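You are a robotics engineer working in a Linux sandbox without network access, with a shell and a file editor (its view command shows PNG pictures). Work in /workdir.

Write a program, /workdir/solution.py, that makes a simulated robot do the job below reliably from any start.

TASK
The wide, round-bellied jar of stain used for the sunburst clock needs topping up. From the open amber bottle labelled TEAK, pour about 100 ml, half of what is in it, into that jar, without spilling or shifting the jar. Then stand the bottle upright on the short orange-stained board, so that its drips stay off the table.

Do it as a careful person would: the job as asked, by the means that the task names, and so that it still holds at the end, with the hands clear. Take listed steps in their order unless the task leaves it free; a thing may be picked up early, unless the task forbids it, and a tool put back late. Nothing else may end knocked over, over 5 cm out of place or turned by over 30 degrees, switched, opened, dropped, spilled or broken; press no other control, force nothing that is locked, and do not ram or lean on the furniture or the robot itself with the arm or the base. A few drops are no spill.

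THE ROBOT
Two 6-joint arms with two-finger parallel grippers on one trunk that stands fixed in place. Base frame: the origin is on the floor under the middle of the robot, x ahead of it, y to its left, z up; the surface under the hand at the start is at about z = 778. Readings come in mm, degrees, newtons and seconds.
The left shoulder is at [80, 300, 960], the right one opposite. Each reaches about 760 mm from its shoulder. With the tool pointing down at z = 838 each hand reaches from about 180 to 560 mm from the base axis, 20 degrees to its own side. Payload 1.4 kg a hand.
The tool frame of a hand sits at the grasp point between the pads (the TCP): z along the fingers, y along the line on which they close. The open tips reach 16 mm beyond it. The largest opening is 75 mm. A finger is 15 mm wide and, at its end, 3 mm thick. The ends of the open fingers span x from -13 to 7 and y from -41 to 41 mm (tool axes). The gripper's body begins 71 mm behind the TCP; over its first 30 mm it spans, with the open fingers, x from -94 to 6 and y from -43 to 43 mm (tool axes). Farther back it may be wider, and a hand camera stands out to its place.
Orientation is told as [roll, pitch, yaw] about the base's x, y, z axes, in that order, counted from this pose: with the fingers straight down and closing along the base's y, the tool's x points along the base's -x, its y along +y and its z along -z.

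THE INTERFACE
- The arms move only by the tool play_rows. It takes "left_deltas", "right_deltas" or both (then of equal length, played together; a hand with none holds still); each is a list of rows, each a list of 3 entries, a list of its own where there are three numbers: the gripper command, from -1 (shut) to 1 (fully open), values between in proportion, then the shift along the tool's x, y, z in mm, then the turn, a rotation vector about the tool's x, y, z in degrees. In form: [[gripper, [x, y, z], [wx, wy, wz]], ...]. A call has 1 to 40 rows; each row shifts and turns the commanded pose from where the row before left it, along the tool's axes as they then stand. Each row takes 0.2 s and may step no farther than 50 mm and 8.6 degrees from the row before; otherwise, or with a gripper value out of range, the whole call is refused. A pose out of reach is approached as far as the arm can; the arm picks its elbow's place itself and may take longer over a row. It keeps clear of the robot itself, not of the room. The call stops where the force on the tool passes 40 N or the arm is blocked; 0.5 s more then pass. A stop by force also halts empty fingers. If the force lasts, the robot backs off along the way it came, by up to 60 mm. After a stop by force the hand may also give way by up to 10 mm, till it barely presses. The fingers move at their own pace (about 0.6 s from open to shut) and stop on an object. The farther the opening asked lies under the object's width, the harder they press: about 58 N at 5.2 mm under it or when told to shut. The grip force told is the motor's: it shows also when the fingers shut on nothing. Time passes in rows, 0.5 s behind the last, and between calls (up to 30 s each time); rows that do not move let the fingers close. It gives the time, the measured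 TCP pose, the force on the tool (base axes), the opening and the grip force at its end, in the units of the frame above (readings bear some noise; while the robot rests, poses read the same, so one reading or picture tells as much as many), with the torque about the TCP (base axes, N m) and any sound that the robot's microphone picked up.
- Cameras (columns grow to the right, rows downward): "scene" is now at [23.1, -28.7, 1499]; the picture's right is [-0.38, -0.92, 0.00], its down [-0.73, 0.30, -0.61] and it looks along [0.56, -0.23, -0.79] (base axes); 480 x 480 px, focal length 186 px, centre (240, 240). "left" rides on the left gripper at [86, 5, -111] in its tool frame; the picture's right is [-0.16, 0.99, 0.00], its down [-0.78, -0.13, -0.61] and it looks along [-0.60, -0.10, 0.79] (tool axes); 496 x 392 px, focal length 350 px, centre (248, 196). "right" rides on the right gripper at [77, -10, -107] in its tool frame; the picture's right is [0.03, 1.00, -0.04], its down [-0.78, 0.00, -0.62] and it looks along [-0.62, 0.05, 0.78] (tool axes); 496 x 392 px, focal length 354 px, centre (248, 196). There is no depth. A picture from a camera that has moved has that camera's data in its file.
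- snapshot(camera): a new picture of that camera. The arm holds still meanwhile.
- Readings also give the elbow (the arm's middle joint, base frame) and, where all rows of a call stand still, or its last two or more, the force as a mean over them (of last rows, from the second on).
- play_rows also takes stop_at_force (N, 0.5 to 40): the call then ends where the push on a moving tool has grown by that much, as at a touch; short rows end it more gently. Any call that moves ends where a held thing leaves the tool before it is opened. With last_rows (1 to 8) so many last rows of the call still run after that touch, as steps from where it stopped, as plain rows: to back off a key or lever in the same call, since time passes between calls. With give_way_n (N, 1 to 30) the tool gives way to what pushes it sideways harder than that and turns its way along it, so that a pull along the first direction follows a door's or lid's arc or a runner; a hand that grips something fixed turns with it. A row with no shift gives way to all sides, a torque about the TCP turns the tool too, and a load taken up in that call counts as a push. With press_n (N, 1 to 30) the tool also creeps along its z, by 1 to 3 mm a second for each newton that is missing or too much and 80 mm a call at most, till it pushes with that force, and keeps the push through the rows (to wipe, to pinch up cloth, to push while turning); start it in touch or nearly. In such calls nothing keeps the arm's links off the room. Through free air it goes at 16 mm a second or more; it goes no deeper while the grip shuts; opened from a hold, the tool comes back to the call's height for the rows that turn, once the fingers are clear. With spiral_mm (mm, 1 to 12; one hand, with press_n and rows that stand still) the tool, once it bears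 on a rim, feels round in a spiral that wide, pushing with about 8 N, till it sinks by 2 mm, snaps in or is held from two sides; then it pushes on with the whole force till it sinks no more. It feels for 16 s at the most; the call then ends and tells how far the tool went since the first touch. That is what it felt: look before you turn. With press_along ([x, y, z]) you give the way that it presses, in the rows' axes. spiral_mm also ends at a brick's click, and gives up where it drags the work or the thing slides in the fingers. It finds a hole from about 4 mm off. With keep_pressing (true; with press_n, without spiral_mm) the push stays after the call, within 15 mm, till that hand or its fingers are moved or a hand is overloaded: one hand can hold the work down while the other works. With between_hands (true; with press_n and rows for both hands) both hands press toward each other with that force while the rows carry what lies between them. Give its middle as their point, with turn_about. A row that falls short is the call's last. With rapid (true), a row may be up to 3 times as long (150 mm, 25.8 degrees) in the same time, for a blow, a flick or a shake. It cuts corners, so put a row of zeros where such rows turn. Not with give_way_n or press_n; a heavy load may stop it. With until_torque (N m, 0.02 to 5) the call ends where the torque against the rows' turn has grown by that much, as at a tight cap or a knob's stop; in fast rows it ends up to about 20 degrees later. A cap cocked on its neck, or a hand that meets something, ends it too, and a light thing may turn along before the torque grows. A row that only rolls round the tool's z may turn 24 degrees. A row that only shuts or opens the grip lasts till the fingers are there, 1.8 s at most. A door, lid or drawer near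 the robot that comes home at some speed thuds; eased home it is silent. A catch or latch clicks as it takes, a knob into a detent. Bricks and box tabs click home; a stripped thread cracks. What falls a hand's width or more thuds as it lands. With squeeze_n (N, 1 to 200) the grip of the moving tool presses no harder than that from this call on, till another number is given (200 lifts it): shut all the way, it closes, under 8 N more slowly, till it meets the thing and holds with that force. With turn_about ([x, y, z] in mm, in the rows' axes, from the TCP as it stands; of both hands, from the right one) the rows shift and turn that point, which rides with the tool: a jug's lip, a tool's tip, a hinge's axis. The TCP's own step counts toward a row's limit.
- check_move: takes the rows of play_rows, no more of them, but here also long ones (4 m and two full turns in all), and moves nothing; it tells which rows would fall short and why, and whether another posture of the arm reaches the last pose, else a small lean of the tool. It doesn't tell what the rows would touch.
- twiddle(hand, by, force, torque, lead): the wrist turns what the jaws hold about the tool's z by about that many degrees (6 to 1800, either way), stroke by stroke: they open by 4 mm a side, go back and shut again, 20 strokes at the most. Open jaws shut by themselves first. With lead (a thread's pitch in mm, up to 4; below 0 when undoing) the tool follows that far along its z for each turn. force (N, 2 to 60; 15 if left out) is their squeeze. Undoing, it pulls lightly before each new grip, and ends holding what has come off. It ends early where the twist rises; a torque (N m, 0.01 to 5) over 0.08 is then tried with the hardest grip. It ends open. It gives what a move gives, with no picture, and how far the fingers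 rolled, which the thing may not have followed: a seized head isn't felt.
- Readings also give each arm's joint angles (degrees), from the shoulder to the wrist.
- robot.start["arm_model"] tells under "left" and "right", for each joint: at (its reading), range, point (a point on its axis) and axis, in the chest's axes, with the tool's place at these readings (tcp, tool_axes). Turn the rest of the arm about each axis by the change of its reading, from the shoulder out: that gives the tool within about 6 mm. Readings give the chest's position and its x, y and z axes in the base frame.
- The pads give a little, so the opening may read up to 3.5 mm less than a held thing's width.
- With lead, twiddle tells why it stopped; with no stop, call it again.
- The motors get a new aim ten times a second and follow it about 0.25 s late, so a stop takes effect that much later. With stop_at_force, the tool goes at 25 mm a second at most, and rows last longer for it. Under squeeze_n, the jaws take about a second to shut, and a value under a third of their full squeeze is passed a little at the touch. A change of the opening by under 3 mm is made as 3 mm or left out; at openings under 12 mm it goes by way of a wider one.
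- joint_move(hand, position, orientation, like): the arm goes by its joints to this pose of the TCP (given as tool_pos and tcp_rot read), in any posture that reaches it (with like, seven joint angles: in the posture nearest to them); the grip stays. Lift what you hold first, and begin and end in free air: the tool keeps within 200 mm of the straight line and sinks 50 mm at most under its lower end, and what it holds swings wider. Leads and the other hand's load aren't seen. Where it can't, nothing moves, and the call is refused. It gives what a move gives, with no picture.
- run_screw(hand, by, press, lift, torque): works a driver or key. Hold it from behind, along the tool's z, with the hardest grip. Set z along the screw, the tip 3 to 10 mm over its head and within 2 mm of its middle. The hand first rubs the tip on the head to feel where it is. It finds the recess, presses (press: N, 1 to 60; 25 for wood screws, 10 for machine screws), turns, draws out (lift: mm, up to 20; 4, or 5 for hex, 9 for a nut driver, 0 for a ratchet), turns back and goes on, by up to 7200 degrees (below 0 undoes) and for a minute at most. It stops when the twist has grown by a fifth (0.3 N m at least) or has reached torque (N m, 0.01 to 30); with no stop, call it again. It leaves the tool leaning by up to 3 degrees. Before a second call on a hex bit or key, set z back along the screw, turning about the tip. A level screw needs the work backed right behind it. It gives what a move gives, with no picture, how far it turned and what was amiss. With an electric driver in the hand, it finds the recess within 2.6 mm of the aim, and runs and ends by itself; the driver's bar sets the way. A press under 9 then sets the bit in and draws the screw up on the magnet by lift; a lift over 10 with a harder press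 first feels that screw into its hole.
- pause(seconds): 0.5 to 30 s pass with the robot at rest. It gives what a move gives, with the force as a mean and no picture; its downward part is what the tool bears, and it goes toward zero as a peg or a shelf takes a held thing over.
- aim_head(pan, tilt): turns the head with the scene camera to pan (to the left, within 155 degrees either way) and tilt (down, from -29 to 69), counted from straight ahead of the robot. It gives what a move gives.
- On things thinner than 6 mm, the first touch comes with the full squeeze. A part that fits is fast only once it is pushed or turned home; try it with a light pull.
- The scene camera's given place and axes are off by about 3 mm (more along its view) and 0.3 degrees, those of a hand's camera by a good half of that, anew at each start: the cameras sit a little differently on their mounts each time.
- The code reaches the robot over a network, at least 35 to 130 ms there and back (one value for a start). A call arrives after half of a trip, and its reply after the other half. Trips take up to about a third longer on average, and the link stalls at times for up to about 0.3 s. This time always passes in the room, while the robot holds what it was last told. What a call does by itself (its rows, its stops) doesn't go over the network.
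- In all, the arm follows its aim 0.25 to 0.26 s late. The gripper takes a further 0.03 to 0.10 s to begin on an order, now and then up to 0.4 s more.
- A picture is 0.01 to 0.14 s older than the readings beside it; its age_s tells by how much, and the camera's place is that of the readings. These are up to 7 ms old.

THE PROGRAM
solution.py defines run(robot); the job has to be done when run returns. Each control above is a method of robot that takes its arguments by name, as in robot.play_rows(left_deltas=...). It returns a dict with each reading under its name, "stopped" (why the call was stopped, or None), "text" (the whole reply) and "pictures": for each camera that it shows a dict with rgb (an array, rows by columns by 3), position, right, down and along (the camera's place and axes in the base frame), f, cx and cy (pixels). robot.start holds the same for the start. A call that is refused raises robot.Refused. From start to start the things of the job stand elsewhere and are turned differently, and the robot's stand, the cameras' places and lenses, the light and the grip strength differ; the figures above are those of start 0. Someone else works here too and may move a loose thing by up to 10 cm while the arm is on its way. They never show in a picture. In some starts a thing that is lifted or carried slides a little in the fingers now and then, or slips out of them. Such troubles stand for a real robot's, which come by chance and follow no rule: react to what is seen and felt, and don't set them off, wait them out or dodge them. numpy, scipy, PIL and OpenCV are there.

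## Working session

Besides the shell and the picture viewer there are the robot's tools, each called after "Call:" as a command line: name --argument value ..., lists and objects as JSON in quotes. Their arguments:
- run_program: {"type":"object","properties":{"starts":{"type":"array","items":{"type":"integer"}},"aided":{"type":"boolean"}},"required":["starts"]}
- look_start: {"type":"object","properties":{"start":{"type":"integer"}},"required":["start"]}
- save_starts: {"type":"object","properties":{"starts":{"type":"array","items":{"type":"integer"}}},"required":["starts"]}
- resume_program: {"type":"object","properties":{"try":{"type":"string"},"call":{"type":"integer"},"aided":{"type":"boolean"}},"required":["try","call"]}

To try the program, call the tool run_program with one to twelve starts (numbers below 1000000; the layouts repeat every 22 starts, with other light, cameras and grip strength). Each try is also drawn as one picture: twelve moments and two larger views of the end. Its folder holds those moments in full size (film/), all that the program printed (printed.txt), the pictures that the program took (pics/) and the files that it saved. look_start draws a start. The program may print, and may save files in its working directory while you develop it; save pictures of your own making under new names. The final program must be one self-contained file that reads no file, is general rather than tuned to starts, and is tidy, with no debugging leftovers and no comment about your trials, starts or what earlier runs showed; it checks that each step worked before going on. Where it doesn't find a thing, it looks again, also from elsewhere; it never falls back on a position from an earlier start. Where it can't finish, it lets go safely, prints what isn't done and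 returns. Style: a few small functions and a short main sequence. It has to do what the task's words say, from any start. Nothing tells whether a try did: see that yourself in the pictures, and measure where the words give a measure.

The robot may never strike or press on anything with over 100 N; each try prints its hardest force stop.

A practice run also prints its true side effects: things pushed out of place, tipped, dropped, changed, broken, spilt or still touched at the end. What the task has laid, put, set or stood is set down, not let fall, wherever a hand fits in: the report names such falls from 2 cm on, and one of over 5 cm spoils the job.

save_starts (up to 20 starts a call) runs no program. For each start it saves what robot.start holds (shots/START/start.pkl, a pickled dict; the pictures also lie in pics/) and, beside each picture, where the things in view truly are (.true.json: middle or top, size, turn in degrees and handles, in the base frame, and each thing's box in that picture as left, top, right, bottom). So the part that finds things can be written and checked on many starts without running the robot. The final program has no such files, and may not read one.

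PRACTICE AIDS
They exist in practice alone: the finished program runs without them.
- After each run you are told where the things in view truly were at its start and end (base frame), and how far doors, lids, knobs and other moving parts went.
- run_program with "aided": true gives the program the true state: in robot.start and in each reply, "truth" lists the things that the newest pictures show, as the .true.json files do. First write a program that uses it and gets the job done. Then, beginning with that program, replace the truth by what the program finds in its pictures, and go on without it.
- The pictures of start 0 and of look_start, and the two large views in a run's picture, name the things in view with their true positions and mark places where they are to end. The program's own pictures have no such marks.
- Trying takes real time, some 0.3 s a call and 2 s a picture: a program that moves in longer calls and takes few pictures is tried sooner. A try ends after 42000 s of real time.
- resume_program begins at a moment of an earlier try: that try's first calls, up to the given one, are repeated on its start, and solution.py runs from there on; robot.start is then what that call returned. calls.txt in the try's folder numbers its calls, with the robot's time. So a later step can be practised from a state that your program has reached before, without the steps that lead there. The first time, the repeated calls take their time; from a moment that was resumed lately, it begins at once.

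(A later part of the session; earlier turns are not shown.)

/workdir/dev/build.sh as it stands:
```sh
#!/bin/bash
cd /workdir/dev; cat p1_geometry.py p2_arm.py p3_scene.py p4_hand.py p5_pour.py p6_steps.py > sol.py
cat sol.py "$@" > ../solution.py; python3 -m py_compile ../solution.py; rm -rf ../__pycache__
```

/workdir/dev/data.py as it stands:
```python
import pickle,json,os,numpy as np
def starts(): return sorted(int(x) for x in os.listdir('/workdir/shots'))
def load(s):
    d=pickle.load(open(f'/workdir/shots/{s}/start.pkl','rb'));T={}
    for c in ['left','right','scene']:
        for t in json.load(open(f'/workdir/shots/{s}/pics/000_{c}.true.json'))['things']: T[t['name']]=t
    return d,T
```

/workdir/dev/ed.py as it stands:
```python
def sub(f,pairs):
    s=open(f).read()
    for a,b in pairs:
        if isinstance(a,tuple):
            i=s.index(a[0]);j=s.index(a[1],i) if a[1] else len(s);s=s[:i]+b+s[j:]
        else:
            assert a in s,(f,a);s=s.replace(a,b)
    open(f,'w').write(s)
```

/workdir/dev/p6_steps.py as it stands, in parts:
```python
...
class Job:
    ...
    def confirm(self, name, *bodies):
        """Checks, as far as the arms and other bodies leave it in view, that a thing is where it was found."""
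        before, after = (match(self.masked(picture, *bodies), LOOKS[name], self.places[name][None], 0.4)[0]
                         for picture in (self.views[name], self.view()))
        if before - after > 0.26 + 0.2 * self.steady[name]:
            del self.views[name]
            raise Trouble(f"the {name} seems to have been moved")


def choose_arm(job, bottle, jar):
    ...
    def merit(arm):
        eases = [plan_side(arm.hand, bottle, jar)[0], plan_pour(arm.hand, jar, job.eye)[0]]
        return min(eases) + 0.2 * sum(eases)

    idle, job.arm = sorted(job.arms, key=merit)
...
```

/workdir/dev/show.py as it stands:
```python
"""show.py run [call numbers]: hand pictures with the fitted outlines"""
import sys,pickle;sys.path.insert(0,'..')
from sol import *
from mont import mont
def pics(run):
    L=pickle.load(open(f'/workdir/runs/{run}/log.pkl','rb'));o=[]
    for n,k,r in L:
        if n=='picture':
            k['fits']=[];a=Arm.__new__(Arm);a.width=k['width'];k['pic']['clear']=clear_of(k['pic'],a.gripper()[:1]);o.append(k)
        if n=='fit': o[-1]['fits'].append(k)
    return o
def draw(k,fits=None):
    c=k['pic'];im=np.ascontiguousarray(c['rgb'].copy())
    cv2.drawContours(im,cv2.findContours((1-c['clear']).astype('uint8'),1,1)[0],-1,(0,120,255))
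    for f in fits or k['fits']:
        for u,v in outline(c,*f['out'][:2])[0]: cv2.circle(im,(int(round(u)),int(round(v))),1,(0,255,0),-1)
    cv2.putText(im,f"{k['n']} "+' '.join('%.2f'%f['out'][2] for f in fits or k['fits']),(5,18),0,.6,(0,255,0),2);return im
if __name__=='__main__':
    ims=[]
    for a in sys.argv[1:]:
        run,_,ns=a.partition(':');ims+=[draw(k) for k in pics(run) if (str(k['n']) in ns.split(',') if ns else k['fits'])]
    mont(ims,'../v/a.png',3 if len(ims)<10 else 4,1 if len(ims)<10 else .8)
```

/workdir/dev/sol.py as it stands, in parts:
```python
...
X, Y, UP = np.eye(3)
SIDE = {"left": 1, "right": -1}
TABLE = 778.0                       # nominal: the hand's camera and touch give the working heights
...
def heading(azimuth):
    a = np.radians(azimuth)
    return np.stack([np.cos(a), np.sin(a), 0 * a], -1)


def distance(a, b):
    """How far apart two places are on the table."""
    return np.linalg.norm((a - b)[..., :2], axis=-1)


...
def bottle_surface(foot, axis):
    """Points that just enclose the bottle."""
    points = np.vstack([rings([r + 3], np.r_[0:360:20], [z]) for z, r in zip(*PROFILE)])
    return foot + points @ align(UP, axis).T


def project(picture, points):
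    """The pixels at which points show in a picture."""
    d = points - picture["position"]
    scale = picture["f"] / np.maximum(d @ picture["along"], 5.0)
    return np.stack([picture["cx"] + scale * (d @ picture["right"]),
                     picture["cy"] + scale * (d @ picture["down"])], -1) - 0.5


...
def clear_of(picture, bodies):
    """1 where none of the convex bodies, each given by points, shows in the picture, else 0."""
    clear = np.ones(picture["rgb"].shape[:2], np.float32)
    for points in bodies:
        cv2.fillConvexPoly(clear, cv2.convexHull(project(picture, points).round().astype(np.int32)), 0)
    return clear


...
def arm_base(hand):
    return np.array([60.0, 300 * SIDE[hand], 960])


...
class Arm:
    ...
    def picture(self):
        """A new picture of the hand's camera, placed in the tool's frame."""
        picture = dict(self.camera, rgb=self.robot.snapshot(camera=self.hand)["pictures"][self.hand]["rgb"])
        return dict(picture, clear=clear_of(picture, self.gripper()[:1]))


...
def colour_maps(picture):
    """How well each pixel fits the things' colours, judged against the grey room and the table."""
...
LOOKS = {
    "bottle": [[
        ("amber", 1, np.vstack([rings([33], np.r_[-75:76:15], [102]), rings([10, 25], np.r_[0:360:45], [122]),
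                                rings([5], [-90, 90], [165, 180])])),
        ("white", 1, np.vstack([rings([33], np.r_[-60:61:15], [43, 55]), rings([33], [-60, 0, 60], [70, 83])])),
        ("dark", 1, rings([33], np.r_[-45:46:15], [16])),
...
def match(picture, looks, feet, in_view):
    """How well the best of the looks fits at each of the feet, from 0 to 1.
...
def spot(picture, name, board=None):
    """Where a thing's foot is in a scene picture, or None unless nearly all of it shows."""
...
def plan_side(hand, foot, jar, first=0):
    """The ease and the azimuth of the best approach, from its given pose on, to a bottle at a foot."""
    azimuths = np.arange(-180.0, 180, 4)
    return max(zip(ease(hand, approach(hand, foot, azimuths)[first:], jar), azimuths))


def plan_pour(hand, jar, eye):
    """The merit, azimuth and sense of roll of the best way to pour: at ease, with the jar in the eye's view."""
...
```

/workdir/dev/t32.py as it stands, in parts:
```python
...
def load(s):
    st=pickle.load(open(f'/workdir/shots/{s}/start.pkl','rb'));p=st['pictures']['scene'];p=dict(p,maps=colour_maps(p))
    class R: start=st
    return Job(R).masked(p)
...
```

```bash
cd /workdir/dev && cat p4_hand.py p5_pour.py; cat wrap.py; cat t39.py; ls ../runs/024_start458/pics | tail -50 | tr '\n' ' '
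```

```text
# ---------------------------------------------------------------- the hand's camera

def outline(picture, foot, axis):
    """Pixels on the bottle's flanks and on the edges of its label, and the edges' normals there."""
    eye = picture["position"] - foot
    near = unit(eye - (eye @ axis) * axis)
    z = np.tile(np.r_[10:110:4, 112:163:2.5, 178:187:4], 2)
    r, below, above = (np.interp(z + step, *PROFILE) for step in (0, -2, 2))
    slope = (above - below) / 4
    grazing = np.arccos(np.clip((r - slope * (z - eye @ axis)) / (eye @ near), -1, 1))
    flanks = np.c_[z, grazing * np.repeat([1, -1], len(z) // 2)]
    height, angle = np.vstack([flanks, grid(LABEL_EDGES, np.radians(np.linspace(-60, 60, 20)))]).T[..., None]
    radial = np.cos(angle) * near + np.sin(angle) * np.cross(axis, near)
    points = foot + height * axis + np.interp(height, *PROFILE) * radial
    tangents = np.vstack([axis + slope[:, None] * radial[:len(z)], np.cross(axis, radial[len(z):])])
    pixels = project(picture, points)
    return pixels, unit(project(picture, points + 0.01 * tangents) - pixels)[:, ::-1] * [1, -1]


def edge_directions(picture):
    """Each pixel's edge direction as a double angle; all distinct edges count alike."""
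    image = cv2.GaussianBlur(np.sqrt(picture["rgb"].astype(np.float32)), (0, 0), 1.5)
    gx, gy = cv2.Sobel(image, -1, 1, 0), cv2.Sobel(image, -1, 0, 1)
    xx, xy, yy = dot(gx, gx), dot(gx, gy), dot(gy, gy)
    return np.dstack([xx - yy, 2 * xy]) * (picture["clear"] / (xx + yy + 2))[..., None]


def search(picture, guesses, reach):
    """Of the guesses, each shifted across the view by up to reach, the one whose outline meets most edges."""
    edges, found = edge_directions(picture), []
    for foot, axis in guesses:
        per_pixel = (foot + 80 * axis - picture["position"]) @ picture["along"] / picture["f"]
        steps = np.arange(-reach / per_pixel, reach / per_pixel, 2.0)
        shifts = grid(steps, steps)
        pixels, normals = outline(picture, foot, axis)
        nx, ny = normals.T
        votes = np.tensordot(sample(edges, shifts[:, None] + pixels), np.c_[nx * nx - ny * ny, 2 * nx * ny])
        shift = per_pixel * shifts[votes.argmax()] @ [picture["right"], picture["down"]]
        found.append((votes.max(), foot + shift, axis))
    return max(found, key=lambda item: item[0])[1:]


def refine(picture, foot, axis, leeway):
    """Fits the outline to the edges near it; gives foot, axis and the share of it that lies on an edge.

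    The leeway tells how readily the fit may shift along, and lean about, each of the three axes.
    """
    image = np.sqrt(picture["rgb"].astype(np.float32))

    def placed(change):
        leaning = turn(change[3:], 1.0) @ axis
        return foot + change[:3] + GRIP_HEIGHT * (axis - leaning), leaning

    change, stiffness = np.zeros(6), np.diag(1 / np.square(leeway))
    for span in (6, 4, 3, 2, 2):
        pixels, normals = outline(picture, *placed(change))
        across = np.arange(-span, span + 0.01, 0.1)
        ahead, behind = (sample(image, pixels[:, None] + normals[:, None] * (across[:, None] + s))
                         for s in (0.7, -0.7))
        contrast = gaussian_filter1d(np.linalg.norm(ahead - behind, axis=-1), 3, axis=1)
        gaps = across[contrast.argmax(1)]
        ends = np.array([pixels + s * normals for s in (span + 2, -span - 2)])
        shown = sample(picture["clear"], ends).min(0) > 0.9
        used = shown & (contrast.max(1) > 0.3)
        slopes = np.array([dot(outline(picture, *placed(change + nudge))[0] - pixels, normals) * 100
                           for nudge in np.eye(6) / 100])
        step = np.zeros(6)
        for _ in range(6):
            weighted = slopes * used / (1 + (4 * (gaps - step @ slopes) / span) ** 2)
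            step = np.linalg.solve(weighted @ slopes.T + stiffness, weighted @ gaps - stiffness @ change)
        change = change + step
    return (*placed(change), np.sum(used & (abs(gaps - step @ slopes) < 0.8)) / max(shown.sum(), 40))


def locate(picture, guesses, reach, leeway):
    """The bottle's foot and axis in a hand's picture."""
    foot, axis, share = refine(picture, *search(picture, guesses, reach), leeway)
    if share < 0.5:
        raise Trouble("the hand's camera does not show the bottle where it should be")
    return foot, axis


def sight(arm, foot, reach):
    """The bottle that stands within reach of a foot in the room, as the hand's camera sees it."""
    picture, (foot, axis) = arm.picture(), arm.to_tool(foot, UP)
    ray = unit(foot + 80 * axis - picture["position"])
    guesses = [(foot + depth * ray, axis) for depth in np.linspace(-reach, reach, 13)]
    return locate(picture, guesses, reach, [20, 20, 20, 5, 5, 5])


def check_hold(arm):
    """Measures how the bottle sits in the fingers, in which it may slide and swing; gives the picture."""
    if arm.width < BODY_WIDTH:
        raise Trouble("the bottle has slipped from the fingers")
    picture, leeway = arm.picture(), [3, 1, 3, 0.5, 3, 0.5]
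    rounded = dict(picture, position=picture["position"] / SQUEEZE,      # a camera to which the bottle is round
                   **{key: picture[key] * SQUEEZE for key in ("right", "down", "along")})
    foot, axis, share = refine(rounded, *arm.held, leeway)
    if share < 0.6:
        middles = grid(np.r_[-5:36:5], [(arm.held[0] + GRIP_HEIGHT * arm.held[1])[1]], np.r_[-30:13:3])
        axes = turn(Y, np.r_[-40:1:5]) @ -X
        guesses = [(middle - GRIP_HEIGHT * axis, axis) for axis in axes for middle in middles]
        foot, axis = locate(rounded, guesses, 3, leeway)
    arm.held = foot, axis
    return picture


def levels(arm):
    """Amounts in ml, and how clearly the tilted bottle shows the stain's surface at the level of each.

    Above the label, the stain's light surface is seen to meet its dark side.
    """
    picture = check_hold(arm)
    (foot, axis), up = arm.held, UP @ arm.pose[0]
    upper = unit(up - (up @ axis) * axis)
    near = np.cross(axis, upper)
    near *= np.sign(near @ (picture["position"] - foot))
    z = np.arange(3.5, BOTTLE_HEIGHT)
    heights = (np.arange(-25, 8, 0.1)[:, None] - (z - 120) * (up @ axis)) / (up @ upper)
    bore = np.interp(z, *PROFILE) - 1.5
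    wetted = 2 * np.arccos(np.clip(-heights / bore, -1, 1))
    amounts = (wetted - np.sin(wetted)) @ bore ** 2 / 2000
    shown = (z > 112) & (z < 134)
    z, heights = z[shown], heights[:, shown]
    widths = np.sqrt(np.maximum(np.interp(z, [123, 140], [27, 19]) ** 2 - heights ** 2, 0))
    edges = foot + z[:, None] * axis + heights[..., None] * upper + widths[..., None] * near
    light = sample(np.log(picture["rgb"][..., 1].astype(np.float32) + 5), project(picture, edges))
    return amounts, np.median(gaussian_filter1d(light, 5, axis=0, order=1), 1)


class Gauge:
    """Tells how much has run out of the bottle as it is tipped step by step.

    It follows many possible courses, which differ in the fill, the error of the tilt and the rate of
    flow, and trusts the one that agrees best with the levels in all pictures so far.
    """

    def __init__(self):
        more, self.lean, faster = grid(np.r_[-50:50], np.r_[-4:4:0.1], np.r_[-2:3]).T
        self.full = self.left = 2 * POUR_ML + more
        self.rate = 0.19 + 0.02 * faster        # the share of what stands over the lip that a step drains
        self.merit = -((more / 12) ** 2 + self.lean ** 2 + (faster / 1.5) ** 2) / 60
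        self.poured = self.tilt = 0.0

    def read(self, arm):
        """Drains every course by one step and weighs it against a new picture."""
        amounts, clearness = levels(arm)
        capacity = ML_PER_DEGREE * (EMPTY_TILT + self.lean - max(self.tilt, arm.tilt))
        self.left = self.left - self.rate * np.maximum(self.left - capacity, 0)
        self.merit += np.interp(self.left, amounts, clearness)
        self.poured, self.tilt = (self.full - self.left)[self.merit.argmax()], arm.tilt

    def sees_level(self):
        return self.merit.max() > 0.04

    def enough(self):
        return self.poured > POUR_ML - AFTERFLOW_ML

# ======== development wrapper
import sys,pickle,time,traceback
np.set_printoptions(precision=1,suppress=True,linewidth=200)
def note(*a):
    with open('notes.txt','a') as f: print(*a,file=f)
class Log:
    def __init__(s,robot): s._r=robot; s.start=robot.start; s.Refused=robot.Refused; s.items=[('start',{},dict(robot.start))]; s.seen={}; s.n=0; s.t=0; s.watch(robot.start)
    def watch(s,r):
        s.t=r.get('t',s.t);T=r.get('truth') or []
        for x in (T.get('things',[]) if isinstance(T,dict) else T):
            n=x['name'];c=np.array(x.get('centre',[0,0,0]))
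            if n in s.seen and n!='lid' and np.linalg.norm(c-s.seen[n].get('centre',c))>2.5 and not (n=='teak stain bottle' and any(a.held for a in JOB.arms)): note('  MOVED',n,s.seen[n]['centre'],'->',c,'call',s.n)
            s.seen[n]=x
    def __getattr__(s,n):
        f=getattr(s._r,n)
        def g(**k):
            s.n+=1;assert s.n<700; r=f(**k); s.items.append((n,k,dict(r))); s.watch(r); return r
        return g
def patch(owner,name,after):
    f=getattr(owner,name) if owner else globals()[name]
    def g(*a,**k):
        t=time.process_time();r=f(*a,**k);after(r,time.process_time()-t,*a,**k);return r
    if owner: setattr(owner,name,g)
    else: globals()[name]=g
def tb(n='teak stain bottle'):
    x=LOG.seen.get(n);return f"true {x['centre']} {x.get('tilt')}" if x else ''
def rec(kind,**k): LOG.items.append((kind,k,{}))
def _job(r,dt,s,robot):
    global JOB;JOB=s
patch(Job,'__init__',_job)
patch(Arm,'play',lambda r,dt,s,aims:note(f'#{LOG.n} t{LOG.t:.0f}',s.hand[0],len(aims),'at',s.pose[1],'lag',s.reading[1]-s.aim[1],'w',s.width,'m%.0f'%min(posture(s.hand,*a)[2] for a in aims),tb() if s.held else ''))
patch(Arm,'picture',lambda r,dt,s:rec('picture',pic={k:v for k,v in r.items() if k!='clear'},pose=s.pose,reading=s.reading,held=s.held,hand=s.hand,width=s.width,t=LOG.t,n=LOG.n,truth=dict(LOG.seen)))
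patch(Arm,'calibrate',lambda r,dt,s,seen,place:note('  offsets',s.offsets,'foot',s.to_room(*seen)[0],tb()))
def _ref(r,dt,pic,foot,axis,*a):
    note('  fit mid',r[0]+94*r[1],'axis',np.degrees(np.arcsin(r[1][1:])),'share %.2f'%r[2])
    rec('fit',init=(foot,axis),out=r)
patch(None,'refine',_ref)
patch(None,'spot',lambda r,dt,pic,name,*a,**k:note(f'#{LOG.n}  spot',name,r,'' if r is None else 'score %.2f'%match(pic,LOOKS[name],r[None],1)[0],tb({'bottle':'teak stain bottle','jar':'round stain jar','board':'stained sample board'}[name])))
patch(None,"plan_side",lambda r,dt,h,*a,**k:note('  side',h,np.array(r)))
patch(None,'plan_pour',lambda r,dt,h,*a:note('  pour',h,np.array(r)))
patch(Gauge,'read',lambda r,dt,g,arm:note('  gauge %.1f tilt %.1f poured %.0f full %.0f lean %.1f rate %.2f merit %.2f dt %.2f'%(g.left[g.merit.argmax()],arm.tilt,g.poured,*[a[g.merit.argmax()] for a in (g.full,g.lean,g.rate,g.merit)],dt)))
def _view(r,dt,s):
    global VIEW;VIEW=r
patch(Job,'view',_view)
_confirm=Job.confirm
def confirm(s,name,*b):
    then=s.views[name]
    try: _confirm(s,name,*b)
    finally: note(f'#{LOG.n}  confirm',name,'-',*['%.2f'%match(s.masked(p,*b),LOOKS[name],s.places[name][None],.4)[0] for p in (then,VIEW)])
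Job.confirm=confirm
_recover=recover
def recover(job):
    note('TROUBLE',sys.exc_info()[1]);_recover(job)
_run=run
def run(robot):
    global LOG
    LOG=Log(robot)
    try: _run(LOG)
    except Exception: note(traceback.format_exc());print(traceback.format_exc().splitlines()[-1])
    finally: pickle.dump(LOG.items,open('log.pkl','wb'))
"""plans for bottles landed under the carry path, and for moved things"""
import sys,importlib.util
from sol import *
import sol
from data import *
sp=importlib.util.spec_from_file_location('old','old21/sol.py');old=importlib.util.module_from_spec(sp);sp.loader.exec_module(old)
np.set_printoptions(precision=0,suppress=True,linewidth=200)
NAMES={'jar':'round stain jar','bottle':'teak stain bottle','board':'stained sample board'}
class Fake:
    def __init__(s,d): s.start=d
def play(self,aims):
    self.reading=self.aim=aims[-1];M.append(min(posture(self.hand,a[0],a[1]+(22*UP if self.held else 0))[2] for a in aims))
    if self.held: PATH.extend(a[1] for a in aims if angle_between(a[0]@self.held[1],UP)<15)
Arm.play=play;sol.check_hold=lambda a:0
def take(job,b,j):
    for a in job.arms: a.held=None;rise(a)
    M.clear();arm=choose_arm(job,b,j);e,az=plan_side(arm.hand,b,j)
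    for st in approach(arm.hand,b,az): arm.go(*st,30)
    arm.held=arm.to_tool(b,UP);arm.width=60;rise(arm);return arm,e,az,min(M)
for s in range(22):
    d,T=load(s);job=Job(Fake(d));M=[];PATH=[]
    tr={n:np.r_[T[k]['centre'][:2],TABLE] for n,k in NAMES.items()};job.confirm=lambda n:0;job.find=lambda n:tr[n]
    arm,e,az,m=take(job,tr['bottle'],tr['jar']);h=arm.hand
    def om(h): E=[old.plan_side(h,tr['bottle'],tr['jar'],old.APPROACH)[0],old.plan_pour(h,tr['jar'],job.eye)[0]];return min(E)+.2*sum(E)
    oh=max(SIDE,key=om);oaz=old.plan_side(oh,tr['bottle'],tr['jar'],old.APPROACH)[1]
    aim_lip(job);right_bottle(arm);hover(arm,tr['board'],plan_side(h,tr['board'],tr['jar'],1)[1],160)
    P=[PATH[0]]
    for p in list(PATH):
        if distance(p,P[-1])>45: P.append(p)
    o=[]
    for p in P:
        b=np.r_[p[:2],TABLE]
        if distance(b,tr['jar'])<104: o.append('J');continue
        a,e2,_,m2=take(job,b,tr['jar']);o.append('%s%d/%d'%(a.hand[0],e2,m2) if min(e2,m2)<8 else '.')
    q=[]
    for a in range(0,360,45):
        b=tr['bottle']+100*heading(a)
        if distance(b,tr['jar'])<104: continue
        a,e2,_,m2=take(job,b,tr['jar']);q.append('%s%d/%d'%(a.hand[0],e2,m2) if min(e2,m2)<8 else '.')
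    print(s,'old',oh[0],oaz,'new',h[0],az,'%d/%d'%(e,m),'|',*o,'| moved',*q)
125_scene.json 125_scene.png 126_scene.json 126_scene.png 131_scene.json 131_scene.png 132_left.json 132_left.png 134_scene.json 134_scene.png 135_left.json 135_left.png 138_scene.json 138_scene.png 139_left.json 139_left.png 142_scene.json 142_scene.png 143_left.json 143_left.png 145_scene.json 145_scene.png 146_left.json 146_left.png 148_left.json 148_left.png 150_left.json 150_left.png 153_scene.json 153_scene.png 155_scene.json 155_scene.png 156_left.json 156_left.png 158_scene.json 158_scene.png 159_left.json 159_left.png 161_scene.json 161_scene.png 162_left.json 162_left.png 164_scene.json 164_scene.png 165_left.json 165_left.png 185_scene.json 185_scene.png 186_scene.json 186_scene.png 
```

```bash
cd /workdir/dev && grep -h "confirm board" ../runs/0{19,20,21,24}_*/notes.txt | wc -l; for f in ../runs/0{18,19,20,21,24}_*/notes.txt; do echo -n "$(basename $(dirname $f)) "; grep "confirm board" $f | tail -1; done
cat > t40.py <<'E'
import pickle,cv2,numpy as np
from sol import *
L=pickle.load(open('../runs/024_start458/log.pkl','rb'))
S=[r['pictures']['scene'] for n,k,r in L if n=='snapshot' and k['camera']=='scene']
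print(len(S))
out=[]
c=project(S[0],np.array([[390,-62,794.]]))[0].astype(int)
for i in range(len(S)):
    im=S[i]['rgb'][c[1]-45:c[1]+30,c[0]-35:c[0]+35]
    im=cv2.resize(im,None,fx=3,fy=3,interpolation=cv2.INTER_CUBIC);cv2.putText(im,str(i),(2,14),0,.5,(255,255,0));out.append(im)
while len(out)%7: out.append(0*out[0])
cv2.imwrite('v40.png',np.vstack([np.hstack(out[i:i+7]) for i in range(0,len(out),7)])[...,::-1])
E
python3 t40.py
```

```text
55
018_start220 #110  confirm board - 0.92 0.93
018_start222 #107  confirm board - 0.84 0.82
018_start223 #109  confirm board - 0.63 0.61
018_start224 #113  confirm board - 0.94 0.90
018_start225 #113  confirm board - 0.86 0.75
018_start226 #146  confirm board - 0.79 0.81
018_start229 #125  confirm board - 0.93 0.91
018_start230 #106  confirm board - 0.88 0.87
018_start231 #109  confirm board - 0.82 0.82
018_start233 #113  confirm board - 0.88 0.85
018_start235 #108  confirm board - 0.93 0.82
018_start241 #111  confirm board - 0.94 0.86
019_start106 #136  confirm board - 0.81 0.73
019_start222 #111  confirm board - 0.81 0.75
019_start225 #118  confirm board - 0.82 0.67
019_start229 #126  confirm board - 0.93 0.90
019_start231 #126  confirm board - 0.80 0.80
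019_start4 #155  confirm board - 0.90 0.86
  024_start449 #138  confirm board - 0.82 0.84
024_start453 #113  confirm board - 0.92 0.80
024_start457 #109  confirm board - 0.90 0.90
024_start458 #169  confirm board - 0.85 0.52
30grep: ../runs/020_*/notes.txt: No such file or directory
grep: ../runs/021_*/notes.txt: No such file or directory
basename: extra operand ‘../runs/020_start4402’
Try 'basename --help' for more information.
grep: ../runs/020_*/notes.txt: No such file or directory
basename: extra operand ‘../runs/021_start4413’
Try 'basename --help' for more information.
grep: ../runs/021_*/notes.txt: No such file or directory
```

View /workdir/dev/v40.png

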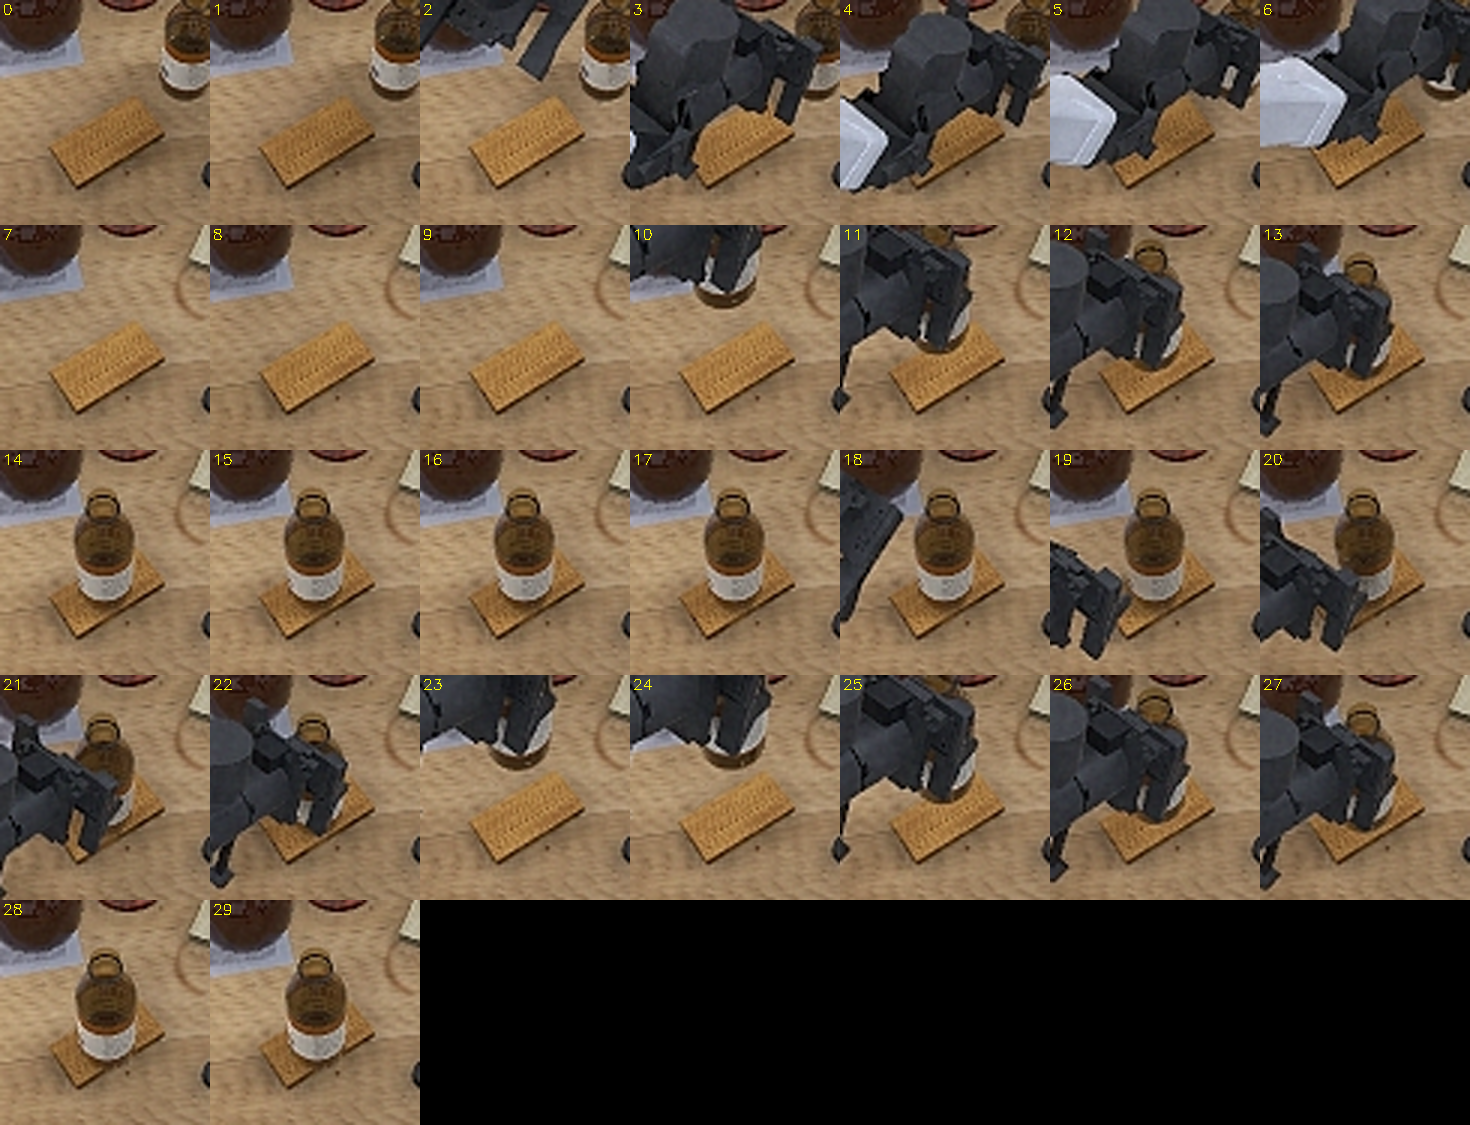

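```bash
cd /workdir/dev && cat > t41.py <<'E'
"""final board check: drop of the match for an unmoved board, against boards shifted across / along"""
import glob,json,cv2,numpy as np,re
from sol import *
from PIL import Image
def pic(f):
    j=json.load(open(f[:-4]+'.json'));return j,np.array(Image.open(f).convert('RGB'))
first=True
for d in sorted(glob.glob('../runs/02[0-4]_*')):
    F=sorted(glob.glob(d+'/pics/*_scene.png'))
    if len(F)<8: continue
    P=[]
    for f in F[-8:]:
        j,rgb=pic(f)
        if first: print(j);first=False
        p={k:np.array(j[k],float) for k in ('position','right','down','along','f','cx','cy') if k in j};p['rgb']=rgb
        if len(p)<8: break
        p['maps']=colour_maps(p);p['clear']=np.ones(rgb.shape[:2],np.float32);P.append(p)
    if len(P)<8: break
    then=P[-7];board=spot(then,'board')
    if board is None: print(d,'none');continue
    b=spot(P[-1],'bottle',board)
    m=lambda p:dict(p,clear=clear_of(p,[bottle_surface(b,UP)]))
    s=lambda p,q:match(m(p),LOOKS['board'],np.atleast_2d(q),.4)
    s0=s(then,board)[0]
    print(d[8:],'off %.0f'%distance(b,board),'before %.2f drop %.2f'%(s0,s0-s(P[-1],board)[0]),'|',*['%d: %.2f..%.2f'%(r,*(s0-np.percentile(s(P[-1],board+r*heading(np.r_[0:360:15])),[100,50]))) for r in (15,25,40,70)])
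E
python3 t41.py
```

```text
{'position': [17.7, 10.9, 1487.5], 'right': [0.1691, -0.9856, 0.0], 'down': [-0.8686, -0.149, -0.4726], 'along': [0.4657, 0.0799, -0.8813], 'f': 186.5, 'cx': 240.0, 'cy': 240.0, 'age_s': 0.04}
020_start4400 off 2 before 0.93 drop 0.02 | 15: 0.30..0.47 25: 0.39..0.59 40: 0.58..0.70 70: 0.65..0.78
020_start4401 off 8 before 0.95 drop 0.03 | 15: 0.37..0.49 25: 0.38..0.58 40: 0.34..0.68 70: 0.65..0.75
020_start4402 off 3 before 0.81 drop -0.04 | 15: 0.24..0.31 25: 0.40..0.46 40: 0.47..0.58 70: 0.51..0.69
020_start4403 off 15 before 0.78 drop 0.19 | 15: 0.38..0.46 25: 0.45..0.56 40: 0.55..0.61 70: 0.59..0.66
020_start4404 off 1 before 0.91 drop 0.07 | 15: 0.30..0.43 25: 0.37..0.53 40: 0.39..0.62 70: 0.62..0.69
020_start4405 off 8 before 0.85 drop -0.03 | 15: 0.26..0.38 25: 0.45..0.52 40: 0.50..0.62 70: 0.59..0.75
020_start4406 off 3 before 0.84 drop 0.10 | 15: 0.27..0.44 25: 0.46..0.56 40: 0.57..0.65 70: 0.64..0.70
020_start4407 off 3 before 0.90 drop -0.02 | 15: 0.32..0.41 25: 0.33..0.52 40: 0.25..0.60 70: 0.59..0.69
020_start4408 off 3 before 0.86 drop 0.01 | 15: 0.22..0.41 25: 0.40..0.55 40: 0.53..0.65 70: 0.60..0.73
020_start4409 off 3 before 0.91 drop 0.07 | 15: 0.33..0.45 25: 0.35..0.56 40: 0.43..0.65 70: 0.62..0.72
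020_start4410 off 4 before 0.95 drop 0.04 | 15: 0.34..0.44 25: 0.39..0.55 40: 0.30..0.62 70: 0.62..0.71
021_start4411 off 2 before 0.82 drop -0.08 | 15: 0.19..0.32 25: 0.40..0.45 40: 0.45..0.58 70: 0.56..0.68
021_start4412 off 3 before 0.90 drop 0.00 | 15: 0.30..0.43 25: 0.35..0.55 40: 0.44..0.63 70: 0.53..0.71
021_start4413 off 1 before 0.88 drop 0.08 | 15: 0.28..0.48 25: 0.38..0.60 40: 0.58..0.68 70: 0.67..0.75
021_start4414 off 9 before 0.95 drop 0.02 | 15: 0.30..0.42 25: 0.45..0.56 40: 0.56..0.68 70: 0.65..0.79
021_start4415 off 2 before 0.96 drop 0.07 | 15: 0.25..0.49 25: 0.50..0.60 40: 0.63..0.73 70: 0.70..0.83
021_start4416 off 4 before 0.89 drop -0.02 | 15: 0.28..0.38 25: 0.49..0.54 40: 0.55..0.66 70: 0.62..0.77
021_start4417 off 4 before 0.95 drop 0.03 | 15: 0.34..0.47 25: 0.41..0.56 40: 0.42..0.64 70: 0.67..0.72
021_start4418 off 3 before 0.86 drop 0.04 | 15: 0.30..0.42 25: 0.31..0.54 40: 0.49..0.62 70: 0.60..0.69
021_start4419 off 295 before 0.81 drop -0.00 | 15: 0.24..0.34 25: 0.31..0.44 40: 0.36..0.46 70: 0.47..0.54
021_start4420 off 4 before 0.84 drop -0.01 | 15: 0.26..0.34 25: 0.29..0.44 40: 0.22..0.52 70: 0.54..0.61
021_start4421 off 1 before 0.96 drop 0.06 | 15: 0.38..0.50 25: 0.41..0.62 40: 0.58..0.72 70: 0.69..0.80
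022_start4419 off 3 before 0.80 drop -0.01 | 15: 0.21..0.38 25: 0.39..0.50 40: 0.49..0.58 70: 0.54..0.70
023_start4419 off 7 before 0.78 drop -0.00 | 15: 0.21..0.37 25: 0.38..0.50 40: 0.48..0.58 70: 0.55..0.68
024_start449 off 7 before 0.82 drop -0.03 | 15: 0.18..0.33 25: 0.22..0.44 40: 0.38..0.53 70: 0.45..0.62
024_start453 off 6 before 0.91 drop 0.11 | 15: 0.33..0.47 25: 0.47..0.57 40: 0.60..0.70 70: 0.68..0.77
024_start457 off 3 before 0.90 drop 0.00 | 15: 0.28..0.40 25: 0.38..0.52 40: 0.34..0.60 70: 0.58..0.68
024_start458 off 13 before 0.85 drop 0.34 | 15: 0.47..0.56 25: 0.55..0.65 40: 0.60..0.70 70: 0.63..0.74
```

```bash
cd /workdir && ls runs/020_start4403; cat runs/020_start4403/printed.txt; tail -5 runs/020_start4403/calls.txt | cut -c1-200; cat dev/rep.py; cd dev; for r in 018 019 024; do python3 rep.py $r; done
```

```text
calls.txt
film
film.png
pics
printed.txt
solution.py
Trying again: the board seems to have been moved.
Poured about 102 ml; the bottle stands on the board.
119 130.6 s play_rows
120 133.8 s play_rows
121 141.2 s play_rows
122 141.3 s snapshot
123 141.5 s snapshot
from show import *
import glob,re
np.set_printoptions(precision=0,suppress=True,linewidth=220)
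for d in sorted(sum([glob.glob('/workdir/runs/'+a+'*') for a in sys.argv[1:]],[])):
    run=d.split('/')[-1];P=pics(run);txt=open(d+'/notes.txt').read();o=[]
    for k in P:
        if k['held'] is None or not k['truth']: continue
        ax=k['pose'][0]@k['held'][1];T=k['truth'];t=angle_between(ax,UP)
        if t>84:
            b=T['teak stain bottle'];e=np.array(b['centre'])+94*ax-np.array(T['round stain jar']['centre'])-61*UP;dd=unit(ax*[1,1,0])
            o.append([e@dd,e@np.cross(UP,dd),b['centre'][2]+47*np.cos(np.radians(b['tilt']))-T['round stain jar']['centre'][2]-61,t-b['tilt'],b['tilt']])
    print(run,P[-1]['hand'] if P else '',*(('lip',np.mean(o,0)[:3],'tilt err %.1f max %d'%(np.mean(o,0)[3],np.max(o,0)[4])) if o else ()),'min share',min(re.findall(r'share (\S+)',txt)),'min margin',min(map(int,re.findall(r' m(-?\d+)',txt))))
    print('   ',' '.join('%.0f'%float(a) for a,b in re.findall(r'gauge (\S+) tilt (\S+)',txt)))
018_start220 left min share 0.74 min margin 20
    198 199 202 203 203 203 203 201 200 197 191 184 177 168 156 146 136 126 114 105
018_start222 left min share 0.73 min margin 21
    193 192 194 199 199 199 198 198 197 194 189 183 174 166 154 145 131 120 109 100
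018_start223 left min share 0.66 min margin 12
    200 198 199 199 198 197 197 196 194 190 187 180 172 164 155 144 136 126 115 105 96
018_start224 left min share 0.53 min margin 14
    193 189 193 193 193 193 193 193 191 189 189 186 182 176 167 158 147 138 127 116 105 97
018_start225 left min share 0.67 min margin 7
    196 197 198 196 196 196 195 196 194 192 188 183 176 169 162 150 139 128 116 105 96
018_start226 right min share 0.44 min margin 15
    201 205 204 203 202 201 201 200 196 191 184 177 168 159 149 140 130 120 108 98
018_start229 right min share 0.76 min margin 15
    198 191 198 198 198 198 198 197 192 186 181 174 167 157 147 136 127 114 102 94
018_start230 left min share 0.72 min margin 13
    193 194 200 200 199 198 198 197 196 190 186 178 169 159 150 140 130 119 107 98
018_start231 left min share 0.67 min margin 9
    198 201 203 202 201 200 199 200 196 193 187 182 174 166 155 145 136 123 113 102 93
018_start233 right min share 0.80 min margin 12
    197 206 206 205 204 203 204 202 201 196 192 188 180 172 162 152 141 129 119 107 98
018_start235 right min share 0.63 min margin 15
    193 198 199 198 198 198 198 198 191 187 182 175 166 161 151 140 128 117 107 100
018_start241 left min share 0.68 min margin 14
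    195 197 198 198 197 197 197 196 196 194 191 186 178 170 161 152 144 134 122 111 100 90
019_start106 right lip [106. -79.  79.] tilt err -0.8 max 93 min share 0.60 min margin 18
    202 203 202 199 199 197 196 196 193 186 178 169 158 146 132 120 111 101
019_start222 left lip [-17.   3.  89.] tilt err 0.5 max 93 min share 0.75 min margin 20
    191 192 198 198 198 198 198 198 197 192 187 180 172 163 152 141 130 120 108 102
019_start225 left lip [-16. -10.  77.] tilt err 0.4 max 94 min share 0.34 min margin 7
    195 201 201 199 199 199 199 198 196 194 192 187 180 173 163 154 143 132 120 109 99
019_start229 right lip [-93. 119.  81.] tilt err 0.1 max 94 min share 0.77 min margin 19
    196 199 201 200 200 200 200 199 195 190 184 177 170 160 150 139 128 117 105 95
019_start231 left lip [-13.   4.  81.] tilt err 0.4 max 94 min share 0.70 min margin 10
    197 200 201 200 200 199 199 200 201 200 200 201 200 197 192 188 180 173 164 154 144 133 122 112 104
019_start4 left lip [121.  60.  86.] tilt err -2.2 max 94 min share 0.27 min margin 16
    207 223 224 223 223 218 209 199 190 181 171 161 151 139 128 118
024_start449 left lip [-20.   3.  78.] tilt err 0.2 max 94 min share 0.38 min margin 17
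    196 199 200 199 199 198 199 198 194 188 182 176 168 159 151 141 130 120 108 98
024_start453 left lip [-8. -6. 80.] tilt err 1.3 max 94 min share 0.69 min margin 19
    196 199 201 200 199 198 198 198 196 196 194 188 183 174 167 158 149 140 127 115 105 94
024_start457 left lip [-8.  2. 77.] tilt err 0.6 max 94 min share 0.72 min margin 20
    196 196 195 194 194 193 193 193 192 189 183 178 169 162 153 144 134 123 112 101 92
024_start458 left lip [-17.   2.  78.] tilt err 0.5 max 94 min share 0.65 min margin 19
    194 195 196 196 195 194 194 194 194 191 185 180 172 164 156 146 135 124 112 101 92
```

```bash
cd /workdir && ls runs/020_start4403/film; python3 - <<'E'
from PIL import Image
import glob
im=Image.open('runs/020_start4403/film.png');print(im.size)
E
```

```text
00_0s.png
01_11s.png
02_18s.png
03_28s.png
04_47s.png
05_65s.png
06_81s.png
07_100s.png
08_108s.png
09_117s.png
10_141s.png
11_142s.png
(1280, 1000)
```

View /workdir/runs/020_start4403/film.png

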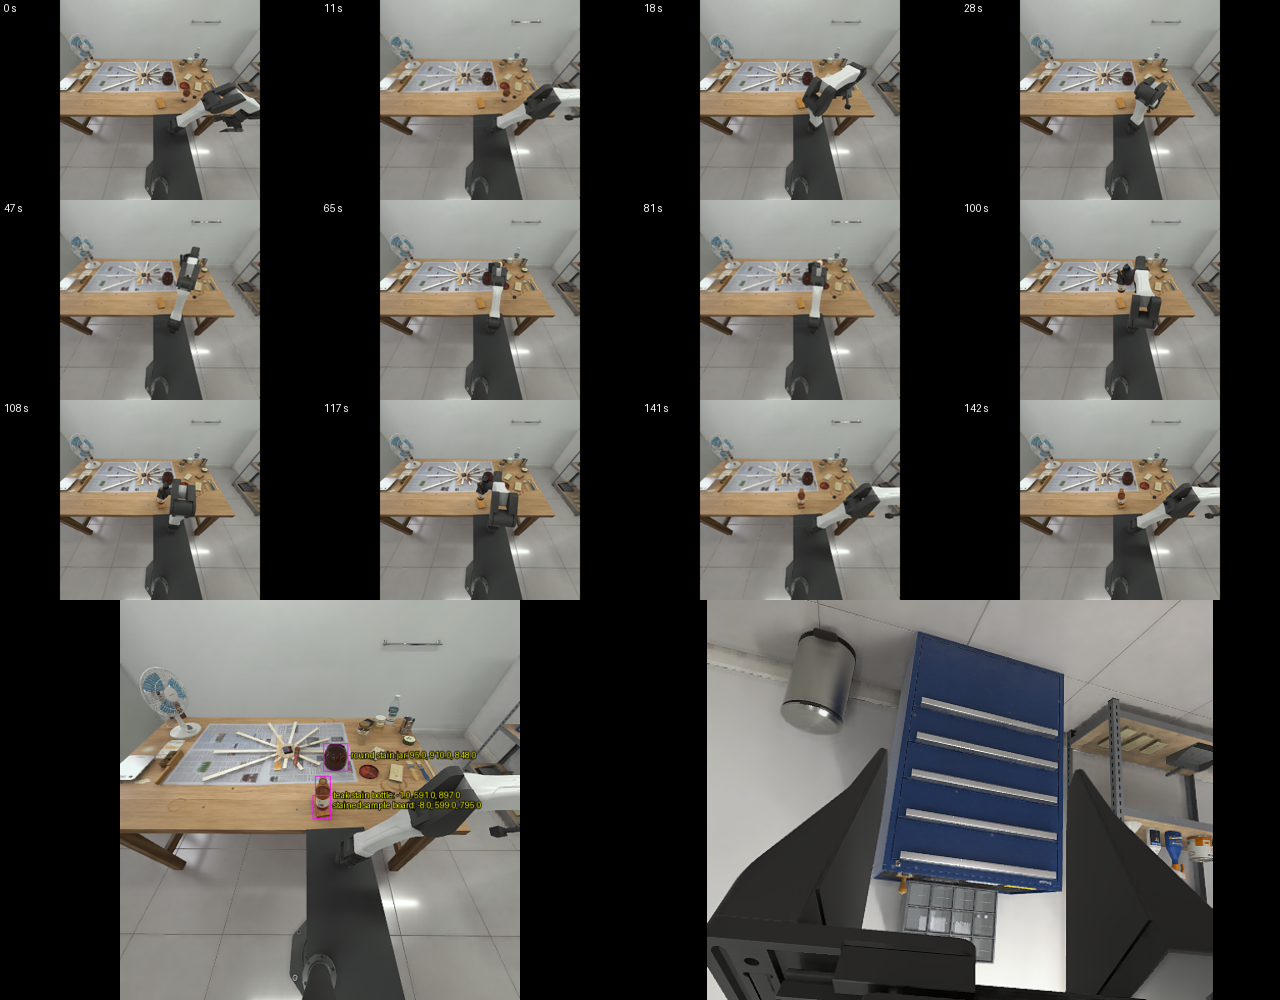

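```bash
cd /workdir/dev && python3 - <<'E'
from ed import sub
sub('p6_steps.py',[
('''        """Checks, as far as the arms and other bodies leave it in view, that a thing is where it was found."""
''','''        """Checks that a thing is where it was found, allowing for the arms and for bodies that hide or shade it."""
'''),
('0.26 + 0.2 * self.steady[name]:','0.26 + 0.2 * self.steady[name] + 0.12 * len(bodies):'),
('        return min(eases) + 0.2 * sum(eases)\n','        return min(eases) + 0.2 * sum(eases) - distance(bottle, arm_base(arm.hand)) / 50\n'),
])
E
./build.sh; timeout 550 python3 t39.py | cut -c1-150
```

```text
0 old l -76.0 new l -76.0 18/20 | . . . . . . . J . . . . . . . | moved . . . . . . . .
1 old l -76.0 new l -76.0 18/26 | . . . . . . . J J . . . . . . | moved . . . . . . . .
2 old l -48.0 new l -48.0 19/25 | . . . J J J . . . . . . . . | moved . . . . . . . .
3 old l 32.0 new l 32.0 10/15 | . . . . . . . . . . l7/10 | moved . . . . l5/10 l-2/1 l-1/4 .
4 old l -80.0 new l -80.0 18/20 | . . . . . . . J J . . . . . . . . | moved . . . . . . . .
5 old l 24.0 new l 24.0 19/7 | . . . J J J l4/11 . . . . . | moved . . . . . . . .
6 old r -68.0 new r -68.0 14/19 | . . . J J . . . . | moved . r7/10 r1/7 . . . . .
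7 old l -48.0 new l -48.0 19/23 | . . . . . J J . . . . . . . | moved . . . . . . . .
8 old l -44.0 new l -44.0 19/25 | . . . J J J . . . . . . . | moved . . . . . . . .
9 old r -12.0 new r -12.0 16/19 | . . . . . . . . . . . . | moved . . . . . . . .
10 old l -64.0 new l -64.0 17/19 | . . . . . . . . . . . . . . | moved . . . . . . . .
11 old l -56.0 new l -56.0 19/26 | . . . . . . . . . . . . . . | moved . . . . . . . .
12 old r 32.0 new r 32.0 18/21 | . . . . . J . . . . . | moved . . . . . . . .
13 old r 16.0 new l -48.0 17/19 | . . . . . . J J . . . . . . . . . | moved . . . . . . . .
14 old l -60.0 new l -60.0 19/21 | . . . . . . J J J . . . . . . . . | moved . . . . . . . .
15 old r 64.0 new r 64.0 13/18 | . . . . . . . . . J . . . . . . | moved . . . . r4/7 r1/5 r7/11 .
16 old l -48.0 new l -48.0 19/24 | . . . . . J J . . . . . . . . | moved . . . . . . . .
17 old r 4.0 new l -48.0 17/19 | . . . . . . J J J . . . . . . . | moved . . . . . . . .
18 old r -8.0 new r -8.0 15/18 | . . . . . . . . | moved . . . . . . . .
19 old l -52.0 new r 44.0 11/14 | . . . . . . . . . . . | moved . . . . . . . .
20 old l -48.0 new l -48.0 19/26 | . . . . J J J . . . . . . | moved . . . . . . . .
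21 old l -48.0 new r -4.0 16/18 | . . . . . . . . . . . | moved . . . . . . . .
```

```bash
cd /workdir/dev && cat > t42.py <<'E'
from sol import *
from data import *
NAMES={'jar':'round stain jar','bottle':'teak stain bottle','board':'stained sample board'}
for s in range(22):
    d,T=load(s);eye=d['pictures']['scene']['position']
    tr={n:np.r_[T[k]['centre'][:2],TABLE] for n,k in NAMES.items()};o=[]
    for h in SIDE:
        E=[plan_side(h,tr['bottle'],tr['jar'])[0],plan_pour(h,tr['jar'],eye)[0]]
        o.append((min(E)+.2*sum(E),distance(tr['bottle'],arm_base(h)),*E,plan_side(h,tr['board'],tr['jar'],1)[0]))
    if abs(o[0][0]-o[1][0])<15: print(s,*['%5.1f d%3.0f (%3.0f %3.0f %3.0f)'%x for x in o],*['lr'[int(o[1][0]-o[1][1]/k>o[0][0]-o[0][1]/k)] for k in (1e9,200,100,70,50)])
E
python3 t42.py
```

```text
2  27.8 d556 ( 20  20  18)  22.6 d420 ( 15  20  18) l l l l l
7  26.4 d578 ( 20  19  17)  19.3 d409 ( 15  14  20) l l l l l
8  27.9 d556 ( 20  20  17)  25.8 d458 ( 18  20  20) l l l l l
9  25.1 d666 ( 18  20  16)  24.0 d428 ( 17  20  18) l r r r r
10  25.1 d447 ( 18  20  14)  21.6 d418 ( 15  19  20) l l l l l
11  21.3 d509 ( 20  14  19)   9.3 d329 (  4  20  19) l l l l l
12  21.7 d636 ( 17  15  17)  26.1 d466 ( 18  20  20) r r r r r
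13  24.9 d668 ( 17  20  16)  20.1 d477 ( 20  13  20) l l l l l
15   9.0 d486 ( 20   4  17)  19.9 d403 ( 13  20  20) r r r r r
16  27.7 d566 ( 20  20  16)  19.0 d403 ( 14  14  20) l l l l l
17  25.0 d659 ( 18  20  16)  20.3 d467 ( 19  14  20) l l l l l
18  25.0 d626 ( 17  20  20)  22.6 d417 ( 16  20  17) l l l r r
19  20.4 d610 ( 18  14  20)  18.1 d381 ( 12  20  18) l l l r r
20  27.7 d532 ( 20  20  16)  20.3 d400 ( 14  20  20) l l l l l
21  19.5 d613 ( 18  13  17)  19.4 d425 ( 16  13  20) l r r r r
```

```bash
cd /workdir/dev && python3 - <<'E'
from ed import sub
sub('p6_steps.py',[(' - distance(bottle, arm_base(arm.hand)) / 50\n','\n')])
E
./build.sh; cmp sol.py ../solution.py && md5sum ../solution.py; awk 'length>120' ../solution.py; python3 -m pyflakes ../solution.py 2>&1 | head
```

```text
af6d22bd19fc6e32d54c2e123e0b9ec1  ../solution.py
python3.13: No module named pyflakes
```

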